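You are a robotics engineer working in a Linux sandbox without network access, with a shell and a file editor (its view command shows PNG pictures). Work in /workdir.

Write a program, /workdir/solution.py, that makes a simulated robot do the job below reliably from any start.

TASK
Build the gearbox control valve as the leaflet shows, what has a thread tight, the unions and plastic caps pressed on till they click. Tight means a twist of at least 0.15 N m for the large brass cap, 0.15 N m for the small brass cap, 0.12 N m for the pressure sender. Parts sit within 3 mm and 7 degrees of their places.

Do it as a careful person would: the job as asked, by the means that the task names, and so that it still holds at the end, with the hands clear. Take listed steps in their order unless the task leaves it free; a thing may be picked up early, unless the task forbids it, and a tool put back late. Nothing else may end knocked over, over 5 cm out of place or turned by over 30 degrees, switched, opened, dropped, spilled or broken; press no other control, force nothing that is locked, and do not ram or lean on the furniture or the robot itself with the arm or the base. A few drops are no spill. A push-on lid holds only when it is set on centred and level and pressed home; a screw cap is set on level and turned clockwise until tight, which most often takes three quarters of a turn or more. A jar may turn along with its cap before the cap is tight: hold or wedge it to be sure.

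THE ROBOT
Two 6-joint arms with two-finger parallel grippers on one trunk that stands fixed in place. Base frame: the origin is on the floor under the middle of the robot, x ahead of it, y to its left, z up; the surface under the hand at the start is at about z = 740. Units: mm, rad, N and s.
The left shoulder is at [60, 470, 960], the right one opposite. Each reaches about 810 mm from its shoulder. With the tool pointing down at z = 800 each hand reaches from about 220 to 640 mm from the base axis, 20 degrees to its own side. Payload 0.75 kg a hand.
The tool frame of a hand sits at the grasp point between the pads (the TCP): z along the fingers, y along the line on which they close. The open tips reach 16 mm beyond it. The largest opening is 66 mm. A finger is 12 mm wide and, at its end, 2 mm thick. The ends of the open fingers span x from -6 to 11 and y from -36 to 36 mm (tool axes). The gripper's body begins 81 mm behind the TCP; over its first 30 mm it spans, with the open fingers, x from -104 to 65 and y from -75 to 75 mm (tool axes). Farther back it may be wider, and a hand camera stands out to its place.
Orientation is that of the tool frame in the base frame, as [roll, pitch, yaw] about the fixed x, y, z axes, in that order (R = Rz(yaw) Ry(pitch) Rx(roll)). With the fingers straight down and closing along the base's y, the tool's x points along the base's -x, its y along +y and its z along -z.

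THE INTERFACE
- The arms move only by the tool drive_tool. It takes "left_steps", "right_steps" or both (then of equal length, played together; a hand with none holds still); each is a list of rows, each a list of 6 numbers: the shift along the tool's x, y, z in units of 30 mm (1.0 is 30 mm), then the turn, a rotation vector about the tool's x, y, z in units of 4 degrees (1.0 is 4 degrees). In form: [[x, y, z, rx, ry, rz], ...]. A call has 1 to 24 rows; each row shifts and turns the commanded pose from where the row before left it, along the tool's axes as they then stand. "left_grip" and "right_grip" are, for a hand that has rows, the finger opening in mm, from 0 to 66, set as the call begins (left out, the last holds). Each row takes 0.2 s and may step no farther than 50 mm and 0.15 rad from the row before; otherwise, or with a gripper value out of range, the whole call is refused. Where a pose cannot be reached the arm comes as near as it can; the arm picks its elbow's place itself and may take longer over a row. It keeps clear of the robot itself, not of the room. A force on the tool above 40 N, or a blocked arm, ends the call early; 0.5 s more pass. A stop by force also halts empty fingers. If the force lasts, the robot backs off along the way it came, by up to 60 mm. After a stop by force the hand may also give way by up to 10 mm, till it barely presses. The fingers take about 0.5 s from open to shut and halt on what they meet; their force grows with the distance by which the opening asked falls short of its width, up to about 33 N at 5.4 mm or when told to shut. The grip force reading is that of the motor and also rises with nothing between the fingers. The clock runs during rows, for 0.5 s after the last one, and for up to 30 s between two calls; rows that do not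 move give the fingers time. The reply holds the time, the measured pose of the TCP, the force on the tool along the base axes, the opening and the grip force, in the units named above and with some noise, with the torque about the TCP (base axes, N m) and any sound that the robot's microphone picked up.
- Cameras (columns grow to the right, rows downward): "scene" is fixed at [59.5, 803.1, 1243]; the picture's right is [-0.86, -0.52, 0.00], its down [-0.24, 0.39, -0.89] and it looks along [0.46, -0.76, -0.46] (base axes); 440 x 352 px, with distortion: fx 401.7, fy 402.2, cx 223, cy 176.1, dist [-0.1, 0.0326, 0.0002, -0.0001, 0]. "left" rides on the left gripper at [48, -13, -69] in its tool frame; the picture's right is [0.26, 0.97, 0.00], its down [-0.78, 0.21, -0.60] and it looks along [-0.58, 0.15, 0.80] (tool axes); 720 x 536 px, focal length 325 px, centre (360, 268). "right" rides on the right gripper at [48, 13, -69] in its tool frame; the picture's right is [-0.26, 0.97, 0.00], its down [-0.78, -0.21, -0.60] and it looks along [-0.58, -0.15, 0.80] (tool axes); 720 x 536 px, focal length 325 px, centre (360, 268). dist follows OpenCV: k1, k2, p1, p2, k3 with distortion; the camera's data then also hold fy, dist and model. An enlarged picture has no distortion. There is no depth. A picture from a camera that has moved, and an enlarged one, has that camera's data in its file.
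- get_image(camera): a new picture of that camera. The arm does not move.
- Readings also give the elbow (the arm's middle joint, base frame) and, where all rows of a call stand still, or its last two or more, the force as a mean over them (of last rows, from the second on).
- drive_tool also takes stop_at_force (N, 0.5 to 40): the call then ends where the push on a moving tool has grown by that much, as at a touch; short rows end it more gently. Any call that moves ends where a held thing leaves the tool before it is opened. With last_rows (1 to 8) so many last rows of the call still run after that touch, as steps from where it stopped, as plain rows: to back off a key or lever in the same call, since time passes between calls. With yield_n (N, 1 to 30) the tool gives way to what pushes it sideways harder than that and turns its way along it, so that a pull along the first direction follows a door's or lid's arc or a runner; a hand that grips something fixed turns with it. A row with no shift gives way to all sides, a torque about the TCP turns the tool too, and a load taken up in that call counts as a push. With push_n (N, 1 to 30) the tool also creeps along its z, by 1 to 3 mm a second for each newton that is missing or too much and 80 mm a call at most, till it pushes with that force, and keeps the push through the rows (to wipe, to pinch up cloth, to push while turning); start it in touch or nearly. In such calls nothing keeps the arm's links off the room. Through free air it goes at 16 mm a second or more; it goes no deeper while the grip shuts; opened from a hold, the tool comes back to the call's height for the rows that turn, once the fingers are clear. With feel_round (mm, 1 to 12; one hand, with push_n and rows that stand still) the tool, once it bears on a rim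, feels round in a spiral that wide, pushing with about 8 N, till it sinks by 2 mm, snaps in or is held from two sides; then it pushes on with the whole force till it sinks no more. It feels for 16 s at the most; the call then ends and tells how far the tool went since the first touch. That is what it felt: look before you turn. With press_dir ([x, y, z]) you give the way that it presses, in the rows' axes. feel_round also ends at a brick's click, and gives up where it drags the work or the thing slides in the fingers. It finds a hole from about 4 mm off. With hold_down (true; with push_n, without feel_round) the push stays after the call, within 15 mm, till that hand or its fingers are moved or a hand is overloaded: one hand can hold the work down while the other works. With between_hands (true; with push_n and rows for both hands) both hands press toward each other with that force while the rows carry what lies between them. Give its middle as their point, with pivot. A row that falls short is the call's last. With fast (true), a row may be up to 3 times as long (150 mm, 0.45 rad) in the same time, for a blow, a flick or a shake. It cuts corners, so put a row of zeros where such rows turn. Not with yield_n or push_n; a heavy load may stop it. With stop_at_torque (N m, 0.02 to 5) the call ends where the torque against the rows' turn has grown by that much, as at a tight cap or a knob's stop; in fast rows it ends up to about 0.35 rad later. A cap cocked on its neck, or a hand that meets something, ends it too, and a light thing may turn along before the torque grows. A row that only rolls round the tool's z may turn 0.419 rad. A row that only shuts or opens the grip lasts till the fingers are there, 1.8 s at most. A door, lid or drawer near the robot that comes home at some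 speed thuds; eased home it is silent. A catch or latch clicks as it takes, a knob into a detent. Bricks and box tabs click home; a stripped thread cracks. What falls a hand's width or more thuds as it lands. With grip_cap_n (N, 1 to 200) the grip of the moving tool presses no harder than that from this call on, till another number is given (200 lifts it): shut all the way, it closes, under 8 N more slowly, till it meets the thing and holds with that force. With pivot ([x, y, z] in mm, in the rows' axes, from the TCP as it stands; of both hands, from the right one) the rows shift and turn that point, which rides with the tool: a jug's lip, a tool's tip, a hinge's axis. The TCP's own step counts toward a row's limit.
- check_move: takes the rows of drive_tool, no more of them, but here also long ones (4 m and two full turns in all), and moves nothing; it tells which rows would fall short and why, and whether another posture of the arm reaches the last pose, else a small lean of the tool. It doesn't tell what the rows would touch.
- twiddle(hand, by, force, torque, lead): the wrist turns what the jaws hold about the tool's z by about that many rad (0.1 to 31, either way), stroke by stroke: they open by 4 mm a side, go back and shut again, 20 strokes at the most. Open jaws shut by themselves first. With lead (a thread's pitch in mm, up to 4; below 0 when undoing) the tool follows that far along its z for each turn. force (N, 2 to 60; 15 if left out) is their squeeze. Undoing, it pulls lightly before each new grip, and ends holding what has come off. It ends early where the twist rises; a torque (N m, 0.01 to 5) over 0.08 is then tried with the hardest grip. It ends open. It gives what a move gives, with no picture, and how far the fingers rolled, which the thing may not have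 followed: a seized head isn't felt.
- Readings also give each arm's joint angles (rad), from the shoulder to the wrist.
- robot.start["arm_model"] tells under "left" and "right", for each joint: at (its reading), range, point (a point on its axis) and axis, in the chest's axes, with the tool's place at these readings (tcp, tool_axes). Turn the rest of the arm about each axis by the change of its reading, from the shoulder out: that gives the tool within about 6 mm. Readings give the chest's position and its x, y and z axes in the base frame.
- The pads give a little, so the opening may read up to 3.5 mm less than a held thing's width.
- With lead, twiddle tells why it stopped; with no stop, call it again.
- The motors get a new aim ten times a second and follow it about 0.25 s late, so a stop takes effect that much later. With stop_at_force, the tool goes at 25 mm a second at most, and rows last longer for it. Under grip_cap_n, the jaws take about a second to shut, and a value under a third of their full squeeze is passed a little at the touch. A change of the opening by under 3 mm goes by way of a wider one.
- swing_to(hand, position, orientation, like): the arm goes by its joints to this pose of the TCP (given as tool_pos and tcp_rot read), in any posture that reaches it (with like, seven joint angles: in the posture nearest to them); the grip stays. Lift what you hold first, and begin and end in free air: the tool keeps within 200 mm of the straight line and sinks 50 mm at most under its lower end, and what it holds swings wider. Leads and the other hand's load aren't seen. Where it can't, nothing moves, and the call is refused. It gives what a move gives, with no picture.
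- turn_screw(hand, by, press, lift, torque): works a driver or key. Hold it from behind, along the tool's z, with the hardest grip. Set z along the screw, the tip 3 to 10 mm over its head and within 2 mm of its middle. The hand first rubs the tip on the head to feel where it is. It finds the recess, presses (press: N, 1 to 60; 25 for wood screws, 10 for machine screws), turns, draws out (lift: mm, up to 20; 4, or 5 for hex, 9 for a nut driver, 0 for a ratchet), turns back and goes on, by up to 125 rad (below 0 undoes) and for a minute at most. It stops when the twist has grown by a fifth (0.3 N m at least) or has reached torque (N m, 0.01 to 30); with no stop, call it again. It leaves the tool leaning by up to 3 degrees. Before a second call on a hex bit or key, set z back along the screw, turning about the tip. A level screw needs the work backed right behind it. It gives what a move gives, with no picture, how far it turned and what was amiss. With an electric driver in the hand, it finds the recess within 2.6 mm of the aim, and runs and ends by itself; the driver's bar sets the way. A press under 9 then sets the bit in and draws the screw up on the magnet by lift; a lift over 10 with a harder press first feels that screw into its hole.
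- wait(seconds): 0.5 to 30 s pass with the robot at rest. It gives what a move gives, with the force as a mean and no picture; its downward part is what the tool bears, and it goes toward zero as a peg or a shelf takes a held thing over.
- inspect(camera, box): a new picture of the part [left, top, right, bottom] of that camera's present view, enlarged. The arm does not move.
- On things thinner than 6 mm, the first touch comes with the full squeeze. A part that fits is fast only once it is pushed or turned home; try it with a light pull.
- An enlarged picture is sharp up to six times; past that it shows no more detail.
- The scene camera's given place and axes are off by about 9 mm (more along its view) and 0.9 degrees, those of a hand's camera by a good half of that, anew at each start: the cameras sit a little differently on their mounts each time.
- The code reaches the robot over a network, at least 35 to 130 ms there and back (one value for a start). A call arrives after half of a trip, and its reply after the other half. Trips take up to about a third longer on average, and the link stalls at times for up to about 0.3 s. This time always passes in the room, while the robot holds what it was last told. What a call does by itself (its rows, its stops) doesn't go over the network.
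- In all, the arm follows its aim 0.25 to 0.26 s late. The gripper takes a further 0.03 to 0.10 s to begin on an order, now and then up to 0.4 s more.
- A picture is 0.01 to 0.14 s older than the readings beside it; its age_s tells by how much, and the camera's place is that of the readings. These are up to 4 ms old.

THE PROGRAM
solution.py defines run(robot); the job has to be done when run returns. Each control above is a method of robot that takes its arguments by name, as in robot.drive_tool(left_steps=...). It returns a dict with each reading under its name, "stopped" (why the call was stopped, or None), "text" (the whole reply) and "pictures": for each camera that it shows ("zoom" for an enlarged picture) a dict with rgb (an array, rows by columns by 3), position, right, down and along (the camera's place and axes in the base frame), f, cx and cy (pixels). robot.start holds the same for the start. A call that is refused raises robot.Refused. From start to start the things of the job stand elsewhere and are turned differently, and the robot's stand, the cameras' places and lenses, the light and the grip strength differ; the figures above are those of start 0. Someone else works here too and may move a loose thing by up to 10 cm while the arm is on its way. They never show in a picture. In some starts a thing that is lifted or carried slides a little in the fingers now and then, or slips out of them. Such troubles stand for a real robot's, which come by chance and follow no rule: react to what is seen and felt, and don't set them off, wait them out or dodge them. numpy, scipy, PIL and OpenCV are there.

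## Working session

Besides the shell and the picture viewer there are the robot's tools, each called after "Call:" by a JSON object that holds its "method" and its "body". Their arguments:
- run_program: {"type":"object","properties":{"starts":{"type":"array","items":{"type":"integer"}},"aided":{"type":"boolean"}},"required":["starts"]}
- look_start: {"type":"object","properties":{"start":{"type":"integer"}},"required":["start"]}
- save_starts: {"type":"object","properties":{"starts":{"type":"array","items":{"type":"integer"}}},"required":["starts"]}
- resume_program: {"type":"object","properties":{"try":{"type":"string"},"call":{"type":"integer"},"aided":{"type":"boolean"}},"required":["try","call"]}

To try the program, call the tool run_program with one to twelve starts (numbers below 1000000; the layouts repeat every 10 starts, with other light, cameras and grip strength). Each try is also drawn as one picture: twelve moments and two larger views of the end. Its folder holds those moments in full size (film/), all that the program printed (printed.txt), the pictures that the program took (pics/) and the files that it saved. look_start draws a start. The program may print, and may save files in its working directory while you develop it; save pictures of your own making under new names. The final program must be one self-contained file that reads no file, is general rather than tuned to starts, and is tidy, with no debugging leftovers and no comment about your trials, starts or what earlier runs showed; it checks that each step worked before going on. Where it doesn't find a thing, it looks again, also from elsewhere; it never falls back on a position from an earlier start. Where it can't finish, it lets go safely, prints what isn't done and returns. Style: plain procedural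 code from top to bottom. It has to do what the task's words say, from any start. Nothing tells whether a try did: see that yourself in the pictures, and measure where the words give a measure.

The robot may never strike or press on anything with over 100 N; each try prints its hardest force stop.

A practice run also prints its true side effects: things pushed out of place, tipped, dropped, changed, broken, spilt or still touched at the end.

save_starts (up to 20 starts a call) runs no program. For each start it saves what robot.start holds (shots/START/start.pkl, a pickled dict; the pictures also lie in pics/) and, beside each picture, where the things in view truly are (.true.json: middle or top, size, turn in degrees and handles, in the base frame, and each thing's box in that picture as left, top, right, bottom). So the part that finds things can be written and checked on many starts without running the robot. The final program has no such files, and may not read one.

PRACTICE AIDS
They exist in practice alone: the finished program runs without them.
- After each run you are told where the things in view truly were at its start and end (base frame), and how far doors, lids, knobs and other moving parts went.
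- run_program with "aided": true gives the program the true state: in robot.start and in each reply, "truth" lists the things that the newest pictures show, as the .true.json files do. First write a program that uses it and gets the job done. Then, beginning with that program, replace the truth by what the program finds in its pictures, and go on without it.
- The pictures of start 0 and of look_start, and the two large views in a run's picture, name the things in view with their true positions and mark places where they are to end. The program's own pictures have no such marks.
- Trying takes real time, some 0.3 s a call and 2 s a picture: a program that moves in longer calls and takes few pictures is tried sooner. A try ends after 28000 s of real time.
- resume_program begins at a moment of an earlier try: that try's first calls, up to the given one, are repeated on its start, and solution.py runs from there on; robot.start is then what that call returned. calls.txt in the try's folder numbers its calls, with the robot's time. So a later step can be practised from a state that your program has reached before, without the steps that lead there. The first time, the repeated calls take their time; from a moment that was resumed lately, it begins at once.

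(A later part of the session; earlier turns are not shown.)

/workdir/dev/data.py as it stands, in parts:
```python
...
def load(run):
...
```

```bash
cd /workdir && ls runs; ls start0/pics; python3 - <<'E'
import json
d=json.load(open('shots/0/pics/000_scene.true.json')) if __import__('os').path.exists('shots/0/pics/000_scene.true.json') else None
import glob
print(glob.glob('shots/0/**',recursive=True))
print(json.dumps(d)[:3500])
E
cat dev/data.py dev/raw.py dev/mont.py mont.py 2>/dev/null; ls runs/020_start0 runs/020_start0/pics | head -40
```

```text
002_start0
003_start0
004_start0
005_start0
006_start0
006_start4
006_start6
007_start0
007_start4
007_start6
008_start0
008_start2
008_start7
009_start0
010_start0
011_start0
011_start8
012_start0
013_start8
014_start8
015_start8
016_start8
017_start8
018_start8
019_start8
020_start0
020_start4
020_start5
020_start8
000_left.json
000_left.png
000_right.json
000_right.png
000_scene.json
000_scene.png
['shots/0/', 'shots/0/start.pkl', 'shots/0/pics', 'shots/0/pics/000_scene.png', 'shots/0/pics/000_left.json', 'shots/0/pics/000_left.png', 'shots/0/pics/000_scene.json', 'shots/0/pics/000_scene.true.json', 'shots/0/pics/000_right.true.json', 'shots/0/pics/000_right.png', 'shots/0/pics/000_left.true.json', 'shots/0/pics/000_right.json']
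{"time_s": 0.0, "things": [{"name": "valve block", "centre": [495.0, 118.0, 774.0], "size": [220.0, 110.0, 69.0], "yaw": -105.0, "tilt": 0, "foot_top_z": [740.0, 809.0], "box": [159, 164, 257, 229]}, {"name": "selector spool", "centre": [579.0, 439.0, 774.0], "size": [30.0, 29.0, 61.0], "yaw": -100.0, "tilt": 0, "foot_top_z": [744.0, 805.0], "box": [73, 235, 90, 262]}, {"name": "red selector lever", "centre": [487.0, 455.0, 764.0], "size": [28.0, 82.0, 12.0], "yaw": -100.0, "tilt": 0, "foot_top_z": [758.0, 770.0], "box": [95, 263, 130, 292]}, {"name": "bronze piston", "centre": [556.0, 309.0, 769.0], "size": [20.0, 20.0, 22.0], "yaw": -100.0, "tilt": 0, "foot_top_z": [758.0, 780.0], "box": [132, 217, 142, 230]}, {"name": "steel ball", "centre": [426.0, 332.0, 772.0], "size": [14.0, 14.0, 14.0], "yaw": -100.0, "tilt": 0, "foot_top_z": [765.0, 779.0], "box": [177, 245, 185, 251]}, {"name": "yellow spring", "centre": [503.0, 385.0, 761.0], "size": [19.0, 19.0, 34.0], "yaw": -100.0, "tilt": 0, "foot_top_z": [744.0, 778.0], "box": [126, 244, 137, 259]}, {"name": "green spring", "centre": [491.0, 320.0, 761.0], "size": [14.0, 14.0, 34.0], "yaw": -100.0, "tilt": 0, "foot_top_z": [744.0, 778.0], "box": [154, 230, 161, 243]}, {"name": "oil strainer", "centre": [438.0, 397.0, 772.0], "size": [17.0, 17.0, 29.0], "yaw": -100.0, "tilt": 0, "foot_top_z": [758.0, 787.0], "box": [150, 255, 160, 274]}, {"name": "large brass cap", "centre": [576.0, -106.0, 770.0], "size": [37.0, 32.0, 25.0], "yaw": -101.0, "tilt": 0, "foot_top_z": [758.0, 783.0], "box": [220, 145, 232, 157]}, {"name": "small brass cap", "centre": [564.0, -171.0, 770.0], "size": [29.0, 25.0, 25.0], "yaw": -101.0, "tilt": 0, "foot_top_z": [758.0, 783.0], "box": [236, 139, 245, 149]}, {"name": "pressure sender", "centre": [552.0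, -236.0, 768.0], "size": [25.0, 22.0, 37.0], "yaw": -101.0, "tilt": 0, "foot_top_z": [750.0, 787.0], "box": [249, 132, 257, 143]}, {"name": "brass inlet union", "centre": [512.0, -94.0, 765.0], "size": [25.0, 24.0, 34.0], "yaw": -101.0, "tilt": 0, "foot_top_z": [748.0, 782.0], "box": [240, 152, 248, 163]}, {"name": "steel outlet union", "centre": [499.0, -159.0, 765.0], "size": [20.0, 20.0, 34.0], "yaw": -101.0, "tilt": 0, "foot_top_z": [748.0, 782.0], "box": [254, 146, 261, 155]}, {"name": "yellow dust cap", "centre": [447.0, -82.0, 767.0], "size": [22.0, 21.0, 18.0], "yaw": -101.0, "tilt": 0, "foot_top_z": [758.0, 776.0], "box": [259, 160, 267, 169]}, {"name": "blue dust cap", "centre": [435.0, -147.0, 767.0], "size": [18.0, 18.0, 18.0], "yaw": -101.0, "tilt": 0, "foot_top_z": [758.0, 776.0], "box": [274, 153, 280, 161]}, {"name": "black lever cap", "centre": [568.0, 374.0, 766.0], "size": [22.0, 21.0, 17.0], "yaw": -100.0, "tilt": 0, "foot_top_z": [758.0, 775.0], "box": [106, 232, 117, 245]}]}
import sys,pickle,glob,json,os,numpy as np,cv2
sys.path.insert(0,'/workdir/dev')
from kin import *
from PIL import Image
np.set_printoptions(precision=2,suppress=True,linewidth=170)
def load(run):
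    L=pickle.load(open(f'/workdir/runs/{run}/log.pkl','rb'))
    fs=[f for f in sorted(glob.glob(f'/workdir/runs/{run}/pics/*.png')) if '/000_' not in f]
    out=[];last=L[0][2];i=0
    for n,k,r in L[1:]:
        if 'left_tool_pos' in r:last=r
        for c,p in r['pictures'].items():
            p=dict(p);p['file']=fs[i];p['rgb']=np.array(Image.open(fs[i]).convert('RGB'));i+=1
            p['hand']=k.get('camera');p['r']=last;p['kind']=c;out.append(p)
    T={t['name']:t for t in L[0][2].get('truth',[])}
    return out,T,L
def camR(p): 
    M=np.array([p['right'],p['down'],p['along']]).T;u,s,v=np.linalg.svd(M);return u@v
import sys; sys.path.insert(0,'/workdir/dev')
from off import *
run=sys.argv[1]; h=sys.argv[4] if len(sys.argv)>4 else 'left'
L=pickle.load(open(f'/workdir/runs/{run}/log.pkl','rb'));np.set_printoptions(precision=1)
for i in range(int(sys.argv[2]),int(sys.argv[3])):
    n,k,r=L[i]
    if h+'_tool_pos' not in r: print(i,n);continue
    q=np.array(r[h+'_joint angles'])[[0,1,3,4,5,6]]*JOINT_SIGN[h];c=r['_arm'][h]['command'];qc=inverse(h,*c)
    print(i,r['time'],len(k.get(h+'_steps',[])),r[h+'_tool_pos'],'cmd',c[0],'q',(q*1000).round(),'lag',((q-qc)*1000).round(),'F',r[h+'_wrist_force'],r.get('heard') or '',r['stopped'] or '', round(stretch(h,*c)))
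import sys,glob
from PIL import Image,ImageDraw
# mont.py cols scale files...
cols=int(sys.argv[1]);sc=float(sys.argv[2]);fs=sys.argv[3:]
w,h=int(720*sc),int(536*sc)
W=Image.new('RGB',(w*cols,h*((len(fs)+cols-1)//cols)))
for i,f in enumerate(fs):
    im=Image.open(f).convert('RGB');k=min(w/im.width,h/im.height)
    im=im.resize((int(im.width*k),int(im.height*k)),Image.LANCZOS);ImageDraw.Draw(im).text((4,4),f.split('/')[-1],fill=(255,255,0))
    W.paste(im,((i%cols)*w,(i//cols)*h))
W.save('/workdir/m.png')
runs/020_start0:
calls.txt
ck_ball.pkl
ck_green_spring.pkl
ck_large_brass_cap.pkl
ck_piston.pkl
ck_small_brass_cap.pkl
ck_survey.pkl
ck_yellow_spring.pkl
dev.txt
film
film.png
log.pkl
pics
printed.txt
solution.py
trace.txt

runs/020_start0/pics:
000_left.json
000_left.png
000_right.json
000_right.png
000_scene.json
000_scene.png
002_right.json
002_right.png
005_right.json
005_right.png
007_left.json
007_left.png
010_left.json
010_left.png
012_left.json
012_left.png
015_left.json
015_left.png
017_left.json
017_left.png
020_left.json
```

View /workdir/start0/pics/000_scene.png

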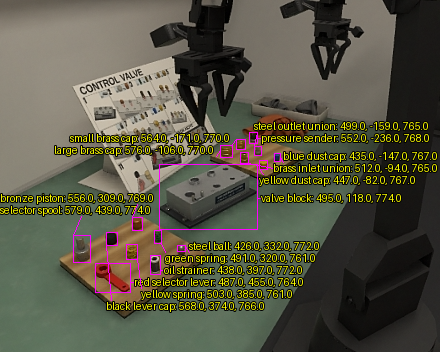

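```bash
cd /workdir && grep -v "turn [0-9]" runs/020_start0/dev.txt | cut -c1-210 | head -120
```

```text
CHECKPOINT survey call 46 time 109.9
== piston 46 109.9
  left plan 0 8 -17 -35
  seen [-0.2   0.93 -0.21  0.15 -0.02  2.51] 0.76 truth piston c [556.0, 309.0, 769.0] inblock [-200.3    9.5] z [758.0, 780.0] yaw -100.0 tilt 0
  seen twice [ 0.08  0.21 -0.29  0.06 -0.02 -0.05] 0.8
  shut t 121.3 p [-0.35 -0.11 -1.11] [0.31 0.32 0.03] F [-0.56, -0.45, 3.61] T [0.04, 0.15, -0.06] w 18.4 33.1 
  in hand [-0.02  0.16  0.06  0.14  0.09  0.  ] 0.89 truth piston c [534.0, 130.0, 833.0] inblock [-21.7  34.6] z [822.0, 844.0] yaw -118.0 tilt 0
  block seen [-0.52  0.25 -0.17  0.05 -0.29 -0.15] 0.88 142
  enter from [ 0.68  0.61 -0.75] to [ 0.03 -0.24 -4.37]
  left 0.5339132786903065
  done truth piston c [523.0, 138.0, 770.0] inblock [-26.6  21.9] z [759.0, 781.0] yaw -114.0 tilt 0
CHECKPOINT piston call 78 time 145.9
== ball 78 145.9
  left plan 0 8 -20 -40
  seen [ 0.92  1.14 -0.29  0.    0.   -3.86] 1.0 truth ball c [426.0, 332.0, 772.0] inblock [-188.8 -122. ] z [765.0, 779.0] yaw -100.0 tilt 0
  seen twice [ 0.15 -0.28  0.9   0.   -0.    6.42] 0.95
  shut t 158.2 p [-0.47  0.57 -2.  ] [0.13 0.18 0.05] F [0.21, 0.32, 6.4] T [0.04, 0.23, 0.01] w 12.9 33.4 
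  in hand [ 0.07  0.01 -0.79 -0.    0.   -0.  ] 1.0 truth ball c [521.0, 75.0, 825.0] inblock [34.8 36.2] z [818.0, 832.0] yaw -121.0 tilt 0
  block seen [ 0.48  0.17  0.29  0.16 -0.02  0.1 ] 0.81 103
  enter from [-0.13  0.59  1.74] to [0.49 0.5  1.61]
  in hand [ 0.03  0.23 -0.31 -0.01  0.   -0.  ] 0.96 truth ball c [520.0, 77.0, 828.0] inblock [33.1 34.8] z [821.0, 835.0] yaw -120.0 tilt 1
  block seen [-0.22 -0.3  -0.02  0.15 -0.06  0.04] 0.87 112
  enter from [-0.09 -0.17  1.61] to [ 0.11 -0.11  1.55]
  in hand [-0.    0.12 -0.14 -0.   -0.    0.  ] 0.92 truth ball c [520.0, 77.0, 830.0] inblock [33.1 34.8] z [823.0, 837.0] yaw -121.0 tilt 0
  block seen [-0.05  0.2   0.04  0.15 -0.01  0.01] 0.82 108
  enter from [1.14 0.13 1.51] to [ 1.52 -0.19  1.4 ]
  in hand [ 0.02  0.05 -0.08 -0.    0.   -0.  ] 1.0 truth ball c [520.0, 76.0, 830.0] inblock [34.1 35. ] z [822.0, 837.0] yaw -120.0 tilt 1
  block seen [-0.04  0.1   0.    0.13 -0.05  0.02] 0.88 115
  enter from [-0.36  1.74  1.49] to [-0.17  1.76  1.54]
  in hand [ 0.01  0.07 -0.09 -0.    0.    0.  ] 1.0 truth ball c [521.0, 77.0, 830.0] inblock [32.9 35.7] z [823.0, 837.0] yaw -120.0 tilt 0
  block seen [ 0.13 -0.23  0.01  0.16 -0.02 -0.  ] 0.86 114
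  enter from [ 0.03 -1.74  1.59] to [-0.13 -0.93  1.22]
  in hand [-0.02 -0.02  0.03  0.   -0.   -0.  ] 0.96 truth ball c [519.0, 76.0, 830.0] inblock [34.4 34.1] z [822.0, 837.0] yaw -120.0 tilt 0
  block seen [ 0.05  0.18 -0.15  0.15 -0.06 -0.01] 0.9 117
  enter from [-2.12 -0.02  1.38] to [-1.92 -0.14  1.26]
  in hand [ 0.02 -0.05  0.05  0.    0.   -0.  ] 1.0 truth ball c [520.0, 76.0, 830.0] inblock [34.1 35. ] z [823.0, 837.0] yaw -120.0 tilt 1
  block seen [ 0.03 -0.08 -0.09  0.15 -0.04  0.  ] 0.87 114
  enter from [ 2.41 -0.28  1.68] to [ 2.24 -0.34  1.49]
  in hand [ 0.01  0.01 -0.   -0.    0.   -0.  ] 1.0 truth ball c [519.0, 77.0, 828.0] inblock [33.4 33.8] z [821.0, 836.0] yaw -120.0 tilt 0
  block seen [ 0.08 -0.05 -0.08  0.14 -0.05  0.01] 0.87 117
  enter from [1.17 2.76 1.5 ] to [1.17 4.09 0.09]
  in hand [ 0.02  0.03 -0.05 -0.    0.   -0.  ] 1.0 truth ball c [521.0, 76.0, 830.0] inblock [33.8 36. ] z [822.0, 837.0] yaw -121.0 tilt 1
  block seen [-0.23  0.24 -0.01  0.16 -0.03 -0.  ] 0.86 114
  enter from [ 0.92 -2.71  1.35] to [ 1.21 -4.07  0.44]
TROUBLE the ball does not go in
CHECKPOINT ball call 261 time 334.5
== yellow spring 261 334.5
  left plan 0 8 -10 -35
  seen [ 0.92 -6.92 -0.27  0.07 -0.17 -0.72] 0.81 truth yellow spring c [495.0, 386.0, 761.0] inblock [-258.9  -69.4] z [744.0, 778.0] yaw -105.0 tilt 0
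  seen twice [ 0.04  0.13 -0.04  0.03 -0.05  1.46] 0.75
  shut t 346.0 p [-1.8   0.45  0.17] [-0.01  0.27 -0.16] F [-0.62, -0.35, 2.98] T [0.05, 0.15, -0.03] w 17.7 33.2 
  in hand [-0.02  0.61 -0.33  0.06  0.37 -0.  ] 0.69 truth yellow spring c [534.0, 132.0, 838.0] inblock [-23.6  34. ] z [821.0, 855.0] yaw -130.0 tilt 1
  block seen [-0.24 -0.43 -0.24  0.02 -0.31 -0.18] 0.89 153
  enter from [-0.49  0.22 -1.14] to [-0.27 -0.42 -4.17]
  left -0.19937862032759313
  done truth yellow spring c [523.0, 138.0, 798.0] inblock [-26.6  21.9] z [781.0, 815.0] yaw -130.0 tilt 0
CHECKPOINT yellow_spring call 300 time 378.5
== green spring 300 378.5
  left plan 0 8 -18 -40
  seen [ 1.45 -7.09 -0.39  0.01 -0.02  2.64] 0.59 truth green spring c [481.0, 321.0, 761.0] inblock [-192.5  -66.1] z [744.0, 778.0] yaw -102.0 tilt 0
  seen twice [ 0.11  0.01 -0.09  0.01  0.02  3.7 ] 0.45
  shut t 390.3 p [-0.43  0.18 -0.65] [ 0.18  0.04 -0.19] F [-2.57, 0.05, 2.8] T [-0.04, -0.18, -0.03] w 11.9 32.4 
  in hand [-0.09 -0.33  0.2  -0.46  0.21  0.  ] 0.47 truth green spring c [517.0, 79.0, 838.0] inblock [32.  31.3] z [820.0, 855.0] yaw -122.0 tilt 0
  block seen [-0.38 -0.03  0.76  0.16 -0.08  0.16] 0.83 87
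  enter from [ 0.05  0.32 -0.86] to [ 0.79 -0.15 -1.97]
  in hand [-0.05 -0.43  0.14 -0.54  0.07  0.  ] 0.5 truth green spring c [518.0, 78.0, 841.0] inblock [32.7 32.6] z [824.0, 858.0] yaw -122.0 tilt 0
  block seen [-0.01 -0.26  0.58  0.08 -0.12 -0.  ] 0.85 90
  enter from [-0.13  0.34 -0.17] to [ 1.22 -0.54 -3.33]
  left 1.0180270983718174
  done truth green spring c [510.0, 85.0, 784.0] inblock [28. 23.] z [767.0, 801.0] yaw -120.0 tilt 0
CHECKPOINT green_spring call 369 time 454.1
== large brass cap 369 454.1
  right plan [330. -40. 740.] 16 20 58
  seen [0.06 0.36 0.14 0.03 0.22 0.21] 0.67 truth large brass cap c [576.0, -106.0, 770.0] inblock [195.4 136.2] z [758.0, 783.0] yaw -101.0 tilt 0
  seen twice [ 0.01 -0.13  0.29  0.06  0.09 -0.24] 0.64
  shut t 472.2 p [-0.1  -0.21  0.11] [-0.03  0.25  0.05] F [2.26, 1.59, 5.45] T [-0.08, 0.35, -0.03] w 31.5 33.2 
  in hand 0.6313131313131313 truth large brass cap c [327.0, -44.0, 772.0] inblock [ 200.  -120.3] z [759.0, 785.0] yaw -63.0 tilt 1
  stood [0.47 0.12 1.16] [-0.8 -1.8  7.6]
  left plan 0 8 -60 -35
  seen [ 3.68 -0.61  1.76 -0.17 -0.12  2.46] 0.58 truth large brass cap c [328.0, -44.0, 752.0] inblock [ 199.7 -119.4] z [740.0, 765.0] yaw -63.0 tilt 0
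  seen twice [-0.64 -0.26  1.23 -0.13  0.03 -1.59] 0.58
  shut t 510.0 p [ 1.13 -2.23 -0.78] [-0.67 -0.35  0.04] F [-0.1, 1.04, 6.45] T [-0.02, 0.05, -0.01] w 31.8 33.4 
  in hand [-1.05  0.04  0.2  -0.34  0.87 -0.7 ] 0.62 truth large brass cap c [531.0, 134.0, 844.0] inblock [-24.8  30.6] z [832.0, 857.0] yaw -7.0 tilt 0
  block seen [ 0.62  0.1  -0.14 -0.05 -0.08 -0.06] 0.93 66
  enter from [ 0.3  -0.39 11.35] to [ 0.35  0.62 -1.63]
  seated truth large brass cap c [523.0, 138.0, 814.0] inblock [-26.6  21.9] z [801.0, 826.0] yaw -6.0 tilt 0
   pull [-0.51  0.1  -1.48] tilt [-0.  -0.2] yaw -59.2 Fz -8.8 Tz -0.04 31.8 [ 1. 39.  2. -1.  3.  2.]
   back [-0.31 -0.01 -1.69] tilt [-0.1 -0.2] yaw -59.5 Fz 3.7 Tz 0.04 31.8 [ -2. -10.  -2.   4.  -1. -12.]
   stroke 0 802.1 801.9 truth large brass cap c [523.0, 138.0, 813.0] inblock [-26.6  21.9] z [801.0, 826.0] yaw -66.0 tilt 0
   pull [-0.11  0.58 -1.95] tilt [-0.1 -0. ] yaw -59.7 Fz -2.0 Tz -0.08 31.6 [ 0. 38.  5.  2. -1. -1.]
   back [-0.1   0.44 -2.23] tilt [-0.1 -0. ] yaw -59.6 Fz 7.9 Tz -0.04 31.6 [ -0. -10.  -2.   1.  -2.  -7.]
   stroke 1 801.6 801.7 truth large brass cap c [523.0, 138.0, 813.0] inblock [-26.6  21.9] z [801.0, 826.0] yaw -126.0 tilt 0
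   stroke 2 801.4 801.4 truth large brass cap c [523.0, 138.0, 813.0] inblock [-26.6  21.9] z [800.0, 825.0] yaw 175.0 tilt 0
   stroke 3 800.9 801.2 truth large brass cap c [523.0, 138.0, 813.0] inblock [-26.6  21.9] z [800.0, 825.0] yaw 115.0 tilt 0
   stroke 6 800.4 800.4 truth large brass cap c [523.0, 138.0, 812.0] inblock [-26.6  21.9] z [799.0, 824.0] yaw -65.0 tilt 0
   stroke 9 799.5 799.7 truth large brass cap c [523.0, 138.0, 811.0] inblock [-26.6  21.9] z [799.0, 824.0] yaw 115.0 tilt 0
   stroke 12 798.8 798.9 truth large brass cap c [523.0, 138.0, 810.0] inblock [-26.6  21.9] z [798.0, 823.0] yaw -64.0 tilt 0
   stroke 15 798.1 798.2 truth large brass cap c [523.0, 138.0, 810.0] inblock [-26.6  21.9] z [797.0, 822.0] yaw 116.0 tilt 0
   stroke 18 797.2 797.4 truth large brass cap c [523.0, 138.0, 809.0] inblock [-26.6  21.9] z [796.0, 821.0] yaw -65.0 tilt 0
   stroke 21 796.5 796.7 truth large brass cap c [523.0, 138.0, 808.0] inblock [-26.6  21.9] z [796.0, 821.0] yaw 115.0 tilt 0
  done truth large brass cap c [518.0, 143.0, 808.0] inblock [-26.2  22.3] z [795.0, 820.0] yaw -6.0 tilt 0
CHECKPOINT large_brass_cap call 828 time 957.7
== small brass cap 828 957.7
  right plan [330. -40. 740.] 8 20 58
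  seen [ 0.17  0.29 -0.23 -0.17  0.2   1.28] 0.76 truth small brass cap c [564.0, -171.0, 770.0] inblock [267.4 142.9] z [758.0, 783.0] yaw -101.0 tilt 0
  seen twice [-0.1   0.02 -0.06 -0.02  0.1   0.51] 0.73
  shut t 975.0 p [-0.85 -1.15 -0.47] [-0.32  0.4  -0.17] F [-3.1, -1.52, 4.24] T [-0.09, 0.17, -0.03] w 24.7 32.6 
  in hand 0.7206703910614525 truth small brass cap c [326.0, -45.0, 772.0] inblock [ 202.7 -118.5] z [760.0, 785.0] yaw -62.0 tilt 1
  stood [0.48 2.03 0.57] [-3.3 -5.5  6.4]
  left plan 0 8 -60 -40
  seen [ 3.51 -0.76  1.97 -0.34  0.15 -0.87] 0.65 truth small brass cap c [328.0, -42.0, 752.0] inblock [ 199.3 -117.3] z [740.0, 765.0] yaw -62.0 tilt 0
  seen twice [-0.58 -0.18  1.38 -0.06 -0.11 -0.02] 0.65
  shut t 1010.5 p [-0.54  0.09 -1.87] [ 0.14 -0.03  0.17] F [-0.72, 2.62, 5.33] T [0.13, 0.18, -0.04] w 24.6 32.4 
  in hand [ 0.06  0.1  -0.51  0.45 -0.38 -0.34] 0.7 truth small brass cap c [518.0, 77.0, 841.0] inblock [37.9 38.3] z [828.0, 853.0] yaw -12.0 tilt 1
  block seen [-1.21 -1.08  1.1   0.1   0.18  0.16] 0.16 19
  block seen [-3.27 -5.35 -0.37  0.14 -0.12  1.32] 0.83 95
  enter from [-0.76 -0.13 11.63] to [ 0.24 -1.92  0.17]
  in hand [ 0.03  0.01  0.07  0.05 -0.37  0.6 ] 0.68 truth small brass cap c [515.0, 81.0, 849.0] inblock [34.7 34.4] z [836.0, 861.0] yaw -12.0 tilt 0
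  block seen [-0.11  0.1  -0.19  0.11 -0.16  0.02] 0.88 103
  enter from [ 0.58  0.13 11.32] to [ 0.57  0.1  -1.87]
```

```bash
cd /workdir && sed -n '/== inlet/,$p' runs/020_start4/dev.txt | grep -v "turn [0-9]" | cut -c1-230 | head -130; cat runs/020_start4/printed.txt | tail -20
```

```text
== inlet union 802 854.7
  right plan [330. -40. 740.] 10 39 58
  seen [ 0.17  0.29 -0.32  0.11 -0.05  4.94] 0.79 truth inlet union c [532.0, -83.0, 765.0] inblock [188.8 -19.9] z [748.0, 782.0] yaw -88.0 tilt 0
  seen twice [ 0.14 -0.33  0.71  0.03  0.01  1.46] 0.77
  shut t 874.4 p [ 1.13 -0.2  -1.04] [-0.   -0.12 -0.22] F [1.77, 0.45, 5.87] T [-0.11, 0.22, 0.04] w 12.8 20.6 
  in hand 0.7538461538461538 truth inlet union c [325.0, -42.0, 778.0] inblock [ 162.4 -229.2] z [761.0, 795.0] yaw -70.0 tilt 0
  stood [-1.27 -1.64 -0.16] [-4.  -6.6  5.6]
  left plan 0 8 -62 -37
  seen [-0.   -0.59  0.26 -0.02 -0.03 -0.06] 0.83 truth inlet union c [323.0, -43.0, 757.0] inblock [ 163.5 -231.2] z [740.0, 774.0] yaw -71.0 tilt 0
  seen twice [-0.67 -0.21  1.62 -0.07 -0.09  1.89] 0.76
  shut t 909.4 p [-1.7   0.89 -0.74] [0.52 0.36 0.21] F [-3.09, 5.78, 2.72] T [0.06, 0.06, -0.02] w 12.7 21.5 
  in hand [ 0.87  0.31 -0.82  0.15 -0.39  0.  ] 0.75 truth inlet union c [551.0, 98.0, 835.0] inblock [  7.  -13.5] z [818.0, 852.0] yaw -46.0 tilt 1
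  block seen [-0.18  0.17 -0.17 -0.06 -0.21  0.01] 0.95 214
  enter from [ 1.14 -1.12 -0.6 ] to [ 0.54  0.22 -3.38]
   call 855 drive_tool ['heard: snap']
  pressed 4 [  0.77   0.29 -10.73] tilt [ 0.8 -0.7] yaw -35.9 Fz 9.6 Tz -0.04 12.7 [ -0. -18.  -6.   1.  -1.  -2.] [ 0.3   0.06 -0.54] truth inlet union c [540.0, 106.0, 802.0] inblock [ -0.3 -25.1] z [785.0, 819.0] yaw -47.0 tilt
  pressed 10 [  0.99   0.32 -10.98] tilt [ 0.7 -0.5] yaw -35.6 Fz 13.9 Tz 0.0 12.7 [  0. -32. -14.   0.  -6.  -6.] [ 0.22  0.04 -0.41] truth inlet union c [540.0, 106.0, 802.0] inblock [ -0.3 -25.1] z [785.0, 819.0] yaw -47.0 tilt
  pressed 16 [  0.73   0.24 -11.07] tilt [ 0.9 -0.6] yaw -35.8 Fz 16.2 Tz 0.08 12.7 [  1. -45. -23.  -1.  -7.  -1.] [ 0.37  0.1  -0.47] truth inlet union c [540.0, 106.0, 802.0] inblock [ -0.3 -25.1] z [785.0, 819.0] yaw -47.0 til
  pressed 22 [  0.97   0.38 -11.16] tilt [ 0.6 -0.4] yaw -35.6 Fz 22.7 Tz -0.01 12.7 [  0. -59. -31.   0. -13.  -5.] [ 0.25  0.05 -0.27] truth inlet union c [540.0, 106.0, 802.0] inblock [ -0.3 -25.1] z [785.0, 819.0] yaw -47.0 ti
  done truth inlet union c [540.0, 106.0, 802.0] inblock [ -0.3 -25.1] z [785.0, 819.0] yaw -47.0 tilt 0
CHECKPOINT inlet_union call 892 time 958.3
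== outlet union 892 958.3
  right plan [330. -40. 740.] 8 34 58
  seen [ 0.34  0.78 -0.35  0.06 -0.    1.72] 0.79 truth outlet union c [535.0, -149.0, 765.0] inblock [254.5 -12.3] z [748.0, 782.0] yaw -88.0 tilt 0
  seen twice [ 0.03 -0.52  0.93 -0.03 -0.01 -1.17] 0.79
  shut t 978.6 p [ 0.63  0.24 -1.46] [-0.01  0.02 -0.1 ] F [3.99, 1.54, 8.61] T [-0.16, 0.24, 0.0] w 8.7 21.0 
  in hand 0.7692307692307693 truth outlet union c [325.0, -43.0, 778.0] inblock [ 163.4 -229.2] z [760.0, 795.0] yaw -65.0 tilt 1
  stood [1.03 1.51 0.03] [-2.7 -5.1  5.8]
  left plan 0 14 -62 -41
  seen [ 1.06 -0.86  0.04  0.    0.02 -0.  ] 0.71 truth outlet union c [326.0, -41.0, 757.0] inblock [ 161.3 -228.3] z [740.0, 774.0] yaw -65.0 tilt 0
  seen twice [-0.73 -0.11  1.61 -0.   -0.02 -2.16] 0.67
  shut t 1014.6 p [-0.05  0.28 -1.11] [-0.03 -0.12  0.34] F [-0.05, 0.02, 2.92] T [0.12, 0.04, 0.0] w 18.4 20.6 
  in hand [ 0.94 -0.   -0.33 -0.26 -0.14  0.  ] 0.35 truth outlet union c [546.0, 49.0, 823.0] inblock [ 56.2 -15.1] z [806.0, 840.0] yaw -40.0 tilt 1
  block seen [ 0.22 -0.11 -0.1  -0.06 -0.1  -0.03] 0.97 157
  enter from [ 3.45 -0.62  6.73] to [-0.26 -0.09 -3.51]
   call 953 drive_tool ['heard: snap']
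  pressed 4 [ 1.13  0.29 -5.26] tilt [0.1 0.1] yaw -44.2 Fz 8.2 Tz 0.01 8.6 [  1. -18.  -6.  -2.  -7.  -0.] [-0.55 -0.02  0.02] truth outlet union c [537.0, 54.0, 802.0] inblock [ 51.8 -24.4] z [785.0, 819.0] yaw -40.0 tilt 0
  pressed 10 [ 0.51  0.23 -9.17] tilt [ 0.2 -0.1] yaw -44.1 Fz 18.1 Tz -0.03 8.6 [  0. -33. -15.   1. -12.  -4.] [ 0.43  0.16 -0.87] truth outlet union c [537.0, 54.0, 802.0] inblock [ 51.8 -24.4] z [785.0, 819.0] yaw -40.0 tilt 0
  pressed 16 [ 0.38  0.29 -9.4 ] tilt [ 0.4 -0.3] yaw -44.1 Fz 22.4 Tz -0.08 8.6 [  1. -47. -24.   2. -18.  -4.] [ 0.66  0.15 -0.8 ] truth outlet union c [537.0, 54.0, 802.0] inblock [ 51.8 -24.4] z [785.0, 819.0] yaw -40.0 tilt 0
  pressed 22 [ 0.19  0.24 -9.48] tilt [ 0.6 -0.3] yaw -44.1 Fz 27.6 Tz -0.09 8.6 [  1. -61. -33.   0. -24.  -3.] [ 0.8   0.14 -0.76] truth outlet union c [537.0, 54.0, 802.0] inblock [ 51.8 -24.4] z [785.0, 819.0] yaw -40.0 tilt 0
  done truth outlet union c [537.0, 54.0, 802.0] inblock [ 51.8 -24.4] z [785.0, 819.0] yaw -40.0 tilt 0
CHECKPOINT outlet_union call 996 time 1074.6
== yellow dust cap 996 1074.6
  right plan [330. -40. 740.] 8 43 58
  seen [ 0.72  0.08 -0.03 -0.05  0.   -0.01] 0.83 truth yellow dust cap c [467.0, -85.0, 767.0] inblock [195.4 -84.6] z [758.0, 776.0] yaw -88.0 tilt 0
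  seen twice [ 0.11 -0.45  0.83 -0.02  0.01 -1.97] 0.82
  shut t 1093.9 p [-1.09  0.79 -0.81] [-0.06  0.08 -0.1 ] F [1.03, 0.48, 2.09] T [-0.21, 0.12, -0.02] w 20.3 20.5 
  in hand 0.8055555555555556 truth yellow dust cap c [325.0, -41.0, 770.0] inblock [ 161.4 -229.3] z [761.0, 779.0] yaw -72.0 tilt 0
  stood [0.77 1.75 0.81] [ 1.3 -0.2  7.3]
  left plan 0 8 -62 -37
  seen [-0.13 -0.19  0.82  0.05 -0.06  0.69] 0.81 truth yellow dust cap c [326.0, -40.0, 749.0] inblock [ 160.3 -228.4] z [740.0, 758.0] yaw -72.0 tilt 0
  seen twice [-0.86 -0.63  2.1  -0.   -0.04  1.09] 0.8
  shut t 1126.8 p [-0.25  0.51 -1.07] [-0.09 -0.07 -0.01] F [1.84, -2.4, 7.15] T [0.19, 0.14, -0.05] w 20.7 21.0 
  in hand [-0.16 -0.01 -0.53  0.06  0.06 -0.  ] 0.79 truth yellow dust cap c [550.0, 99.0, 851.0] inblock [  6.  -14.6] z [842.0, 860.0] yaw -46.0 tilt 1
  block seen [ 0.06  0.07 -0.03 -0.11 -0.15  0.06] 0.98 167
  enter from [ 0.28 -0.61 -0.86] to [ 0.08 -0.17 -5.14]
   call 1047 drive_tool ['heard: snap']
  pressed 4 [  0.27   0.13 -14.6 ] tilt [ 1.2 -0.9] yaw -48.0 Fz 7.0 Tz -0.04 20.7 [  0. -17.  -7.  -0.   3.  -1.] [-0.48 -0.18  0.33] truth yellow dust cap c [541.0, 106.0, 813.0] inblock [ -0.3 -24.1] z [804.0, 823.0] yaw -28.0 
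  pressed 10 [ -0.53   0.21 -15.3 ] tilt [ 2.  -1.4] yaw -47.9 Fz 16.9 Tz -0.01 20.7 [  1. -32. -14.  -1.   4.  -3.] [ 0.13 -0.18  0.96] truth yellow dust cap c [540.0, 106.0, 813.0] inblock [ -0.3 -25.1] z [804.0, 822.0] yaw -28.
   call 1061 drive_tool ['heard: pop']
  pressed 16 [ -0.71   0.13 -18.97] tilt [ 2.2 -1.5] yaw -47.8 Fz 23.0 Tz 0.01 18.6 [  1. -44. -21.  -4.  -1.  -3.] [-0.21  0.1  -0.25] truth yellow dust cap c [540.0, 106.0, 813.0] inblock [ -0.3 -25.1] z [804.0, 822.0] yaw -31.0
  pressed 22 [ -0.06   0.31 -19.31] tilt [ 2.3 -1.5] yaw -47.8 Fz 19.1 Tz -0.03 18.6 [  1. -32. -16.  -3.  -1.  -3.] [-0.31 -0.01 -0.  ] truth yellow dust cap c [541.0, 106.0, 813.0] inblock [ -0.3 -24.1] z [804.0, 822.0] yaw -31.
  done truth yellow dust cap c [540.0, 106.0, 814.0] inblock [ -0.3 -25.1] z [805.0, 823.0] yaw -31.0 tilt 0
CHECKPOINT yellow_dust_cap call 1082 time 1173.6
== blue dust cap 1082 1173.6
  right plan [330. -40. 740.] 8 38 58
  seen [ 0.57  0.52 -0.08  0.03 -0.07 -0.  ] 0.85 truth blue dust cap c [469.0, -151.0, 767.0] inblock [261.1 -78. ] z [758.0, 776.0] yaw -88.0 tilt 0
  seen twice [ 0.27 -0.7   1.36 -0.   -0.02  0.9 ] 0.81
  shut t 1192.8 p [ 0.01  0.69 -1.79] [-0.08 -0.01 -0.1 ] F [1.53, 0.71, 2.19] T [-0.09, 0.16, 0.0] w 16.8 20.7 
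  in hand 0.8135593220338984 truth blue dust cap c [327.0, -41.0, 772.0] inblock [ 161.2 -227.3] z [763.0, 781.0] yaw -70.0 tilt 0
  stood [0.86 1.65 0.51] [-0.5 -2.  10.8]
  left plan 0 16 -62 -41
  seen [-0.21 -0.19  0.76 -0.03  0.05 -1.39] 0.85 truth blue dust cap c [326.0, -40.0, 749.0] inblock [ 160.3 -228.4] z [740.0, 758.0] yaw -70.0 tilt 0
  seen twice [-0.75 -0.26  1.2  -0.02  0.   -2.13] 0.85
  shut t 1225.7 p [-0.33  0.31 -1.37] [0.09 0.01 0.21] F [-1.35, 3.19, 4.64] T [0.03, 0.01, -0.05] w 16.3 20.8 
  in hand [-0.44 -0.61  0.41 -0.18  0.07  0.02] 0.69 truth blue dust cap c [547.0, 46.0, 857.0] inblock [ 59.1 -13.9] z [847.0, 866.0] yaw -40.0 tilt 2
  block seen [-0.04 -0.01 -0.18  0.01 -0.12 -0.06] 0.97 125
  enter from [-0.29 -0.18 -1.6 ] to [-0.18  0.41 -6.05]
  pressed 4 [  0.6    0.12 -13.52] tilt [ 0.9 -0.8] yaw -49.1 Fz 8.9 Tz -0.03 16.6 [ -0. -18.  -6.   1.  -4.  -3.] [-0.14 -0.16  0.16] truth blue dust cap c [537.0, 54.0, 814.0] inblock [ 51.8 -24.4] z [805.0, 824.0] yaw -40.0 til
   call 1139 drive_tool ['heard: snap, pop']
  pressed 10 [  0.31  -0.17 -14.61] tilt [ 1.3 -0.9] yaw -49.1 Fz 18.6 Tz -0.01 16.6 [  0. -33. -15.  -2. -10.  -3.] [0.01 0.25 0.39] truth blue dust cap c [537.0, 54.0, 813.0] inblock [ 51.8 -24.4] z [804.0, 822.0] yaw -40.0 tilt
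  pressed 16 [ -0.16  -0.54 -14.93] tilt [ 2.1 -1.6] yaw -49.1 Fz 19.1 Tz -0.01 16.6 [ -0. -47. -24.  -2. -12.  -4.] [0.25 0.32 0.72] truth blue dust cap c [537.0, 54.0, 813.0] inblock [ 51.8 -24.4] z [804.0, 822.0] yaw -40.0 tilt
   call 1161 drive_tool ['heard: snap']
  pressed 22 [ -2.47  -0.39 -20.72] tilt [ 3.3 -2.6] yaw -49.1 Fz 22.9 Tz -0.03 14.3 [  0. -53. -35.  -2. -10.  -4.] [-0.11  0.07  0.14] truth blue dust cap c [536.0, 54.0, 813.0] inblock [ 51.9 -25.4] z [804.0, 822.0] yaw -41.0 t
   call 1163 drive_tool ['heard: pop']
  done truth blue dust cap c [536.0, 54.0, 814.0] inblock [ 51.9 -25.4] z [805.0, 823.0] yaw -41.0 tilt 0
CHECKPOINT blue_dust_cap call 1171 time 1274.5
== spool 1171 1274.5
  left plan 0 8 -2 -30
  seen [-0.65  0.49 -0.05  0.04 -0.11 -0.  ] 0.8 truth spool c [582.0, 443.0, 774.0] inblock [-339.4   -6.7] z [744.0, 805.0] yaw -100.0 tilt 0
  seen twice [ 0.06  0.34 -0.59 -0.01  0.04  1.8 ] 0.62
  shut t 1285.9 p [ 0.47 -0.13 -1.7 ] [-0.15 -0.09 -0.21] F [1.65, -0.44, 5.37] T [-0.08, 0.26, 0.01] w 13.3 20.5 
  in hand [ 0.1   1.76 -1.16  0.44 -0.4  -0.01] 0.59 truth spool c [571.0, 167.0, 841.0] inblock [-63.3   1.6] z [809.0, 872.0] yaw -131.0 tilt 3
  block seen [-0.   -0.42 -0.21 -0.13 -0.18  0.1 ] 0.92 139
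  enter from [ 0.24 -0.07 -0.71] to [-0.48  0.21 -4.01]
  pressed 4 [  0.34   0.78 -33.57] tilt [ 1.3 -0.9] yaw -125.3 Fz 6.7 Tz -0.03 13.3 [  0. -19.  -5.   3.   1.   1.] [-0.29  0.49 -0.67] truth spool c [558.0, 175.0, 794.0] inblock [-70.3 -11.9] z [763.0, 824.0] yaw -133.0 tilt 0
  done truth spool c [558.0, 175.0, 793.0] inblock [-70.3 -11.9] z [763.0, 824.0] yaw -133.0 tilt 0
CHECKPOINT spool call 1229 time 1333.6
== lever 1229 1333.6
  left plan 0 8 -10 -4
  seen [-0.13  0.39 -0.94  0.09 -0.05  0.17] 0.86 truth lever c [490.0, 459.0, 764.0] inblock [-348.9  -99.6] z [758.0, 770.0] yaw -100.0 tilt 0
  seen twice [-0.06  0.21  0.08  0.14 -0.09  0.04] 0.87
  shut t 1344.9 p [ 0.03 -0.67 -1.31] [ 0.1  -0.14 -0.5 ] F [-0.86, 0.82, 4.44] T [0.04, -0.07, -0.05] w 27.3 21.0 
  in hand [-0.01  0.28 -0.42  0.14 -0.   -0.85] 0.84 truth lever c [541.0, 171.0, 845.0] inblock [-65.2 -28.6] z [839.0, 852.0] yaw -95.0 tilt 1
  block seen [-0.18  0.19 -0.38  0.04 -0.09  0.01] 0.88 85
  enter from [-0.31  0.61 -0.31] to [ 0.35  0.3  -3.64]
  pressed 4 [  0.28  -0.18 -25.76] tilt [ 0.5 -0.2] yaw -94.1 Fz 7.2 Tz -0.01 27.3 [  0. -19.  -5.   3.   0.   4.] [-0.04  0.01 -0.09] truth lever c [530.0, 177.0, 806.0] inblock [-70.4 -40. ] z [800.0, 812.0] yaw -94.0 tilt 0
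  done truth lever c [530.0, 177.0, 806.0] inblock [-70.4 -40. ] z [800.0, 812.0] yaw -94.0 tilt 0
CHECKPOINT lever call 1274 time 1379.9
== black cap 1274 1379.9
  left plan 0 8 -10 -30
  seen [-0.26  0.58 -0.22  0.13  0.05 -2.35] 0.74 truth black cap c [571.0, 378.0, 766.0] inblock [-273.8  -13.1] z [758.0, 775.0] yaw -100.0 tilt 0
  seen twice [ 0.23 -0.68  1.24  0.07  0.01  1.52] 0.73
  shut t 1391.1 p [ 0.26  0.04 -0.27] [-0.02 -0.05 -0.19] F [-1.08, 0.18, 4.14] T [0.08, 0.03, -0.04] w 20.9 21.2 
  in hand [-0.    1.07 -1.18 -0.08 -0.1   0.01] 0.69 truth black cap c [569.0, 168.0, 850.0] inblock [-64.1  -0.5] z [842.0, 859.0] yaw -120.0 tilt 0
  block seen [-0.09 -0.19 -0.29 -0.08 -0.18 -0.05] 0.99 106
  enter from [ 0.1  -0.37 -0.83] to [ 0.14 -0.39 -3.61]
  pressed 4 [  0.79  -0.03 -12.01] tilt [ 0.7 -0.4] yaw -120.8 Fz 8.3 Tz -0.02 20.9 [ -0. -18.  -6.   1.  -2.   1.] [-0.03  0.03 -0.09] truth black cap c [558.0, 174.0, 822.0] inblock [-69.3 -11.9] z [813.0, 830.0] yaw -120.0 tilt
   call 1309 drive_tool ['heard: snap']
  pressed 10 [  0.63   0.27 -13.07] tilt [ 1.8 -1.2] yaw -120.8 Fz 11.6 Tz 0.03 20.9 [ -0. -32. -14.   3.  -2.   1.] [-0.04  0.34 -0.06] truth black cap c [558.0, 174.0, 821.0] inblock [-69.3 -11.9] z [812.0, 829.0] yaw -120.0 til
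  pressed 16 [  0.2   -0.01 -17.92] tilt [ 2.9 -1.8] yaw -120.8 Fz 20.0 Tz -0.04 21.0 [ -1. -42. -22.   3.  -1.   1.] [ 0.88 -0.23 -0.17] truth black cap c [558.0, 174.0, 821.0] inblock [-69.3 -11.9] z [812.0, 829.0] yaw -120.0 ti
  pressed 22 [  0.1    0.03 -18.13] tilt [ 3.1 -2. ] yaw -120.8 Fz 24.8 Tz 0.0 21.0 [ -1. -55. -30.   3.  -2.   1.] [ 0.83 -0.12 -0.35] truth black cap c [558.0, 174.0, 821.0] inblock [-69.3 -11.9] z [812.0, 829.0] yaw -120.0 tilt
   call 1333 drive_tool ['heard: pop']
  done truth black cap c [558.0, 175.0, 822.0] inblock [-70.3 -11.9] z [813.0, 830.0] yaw -119.0 tilt 0
CHECKPOINT black_cap call 1340 time 1443.6
```

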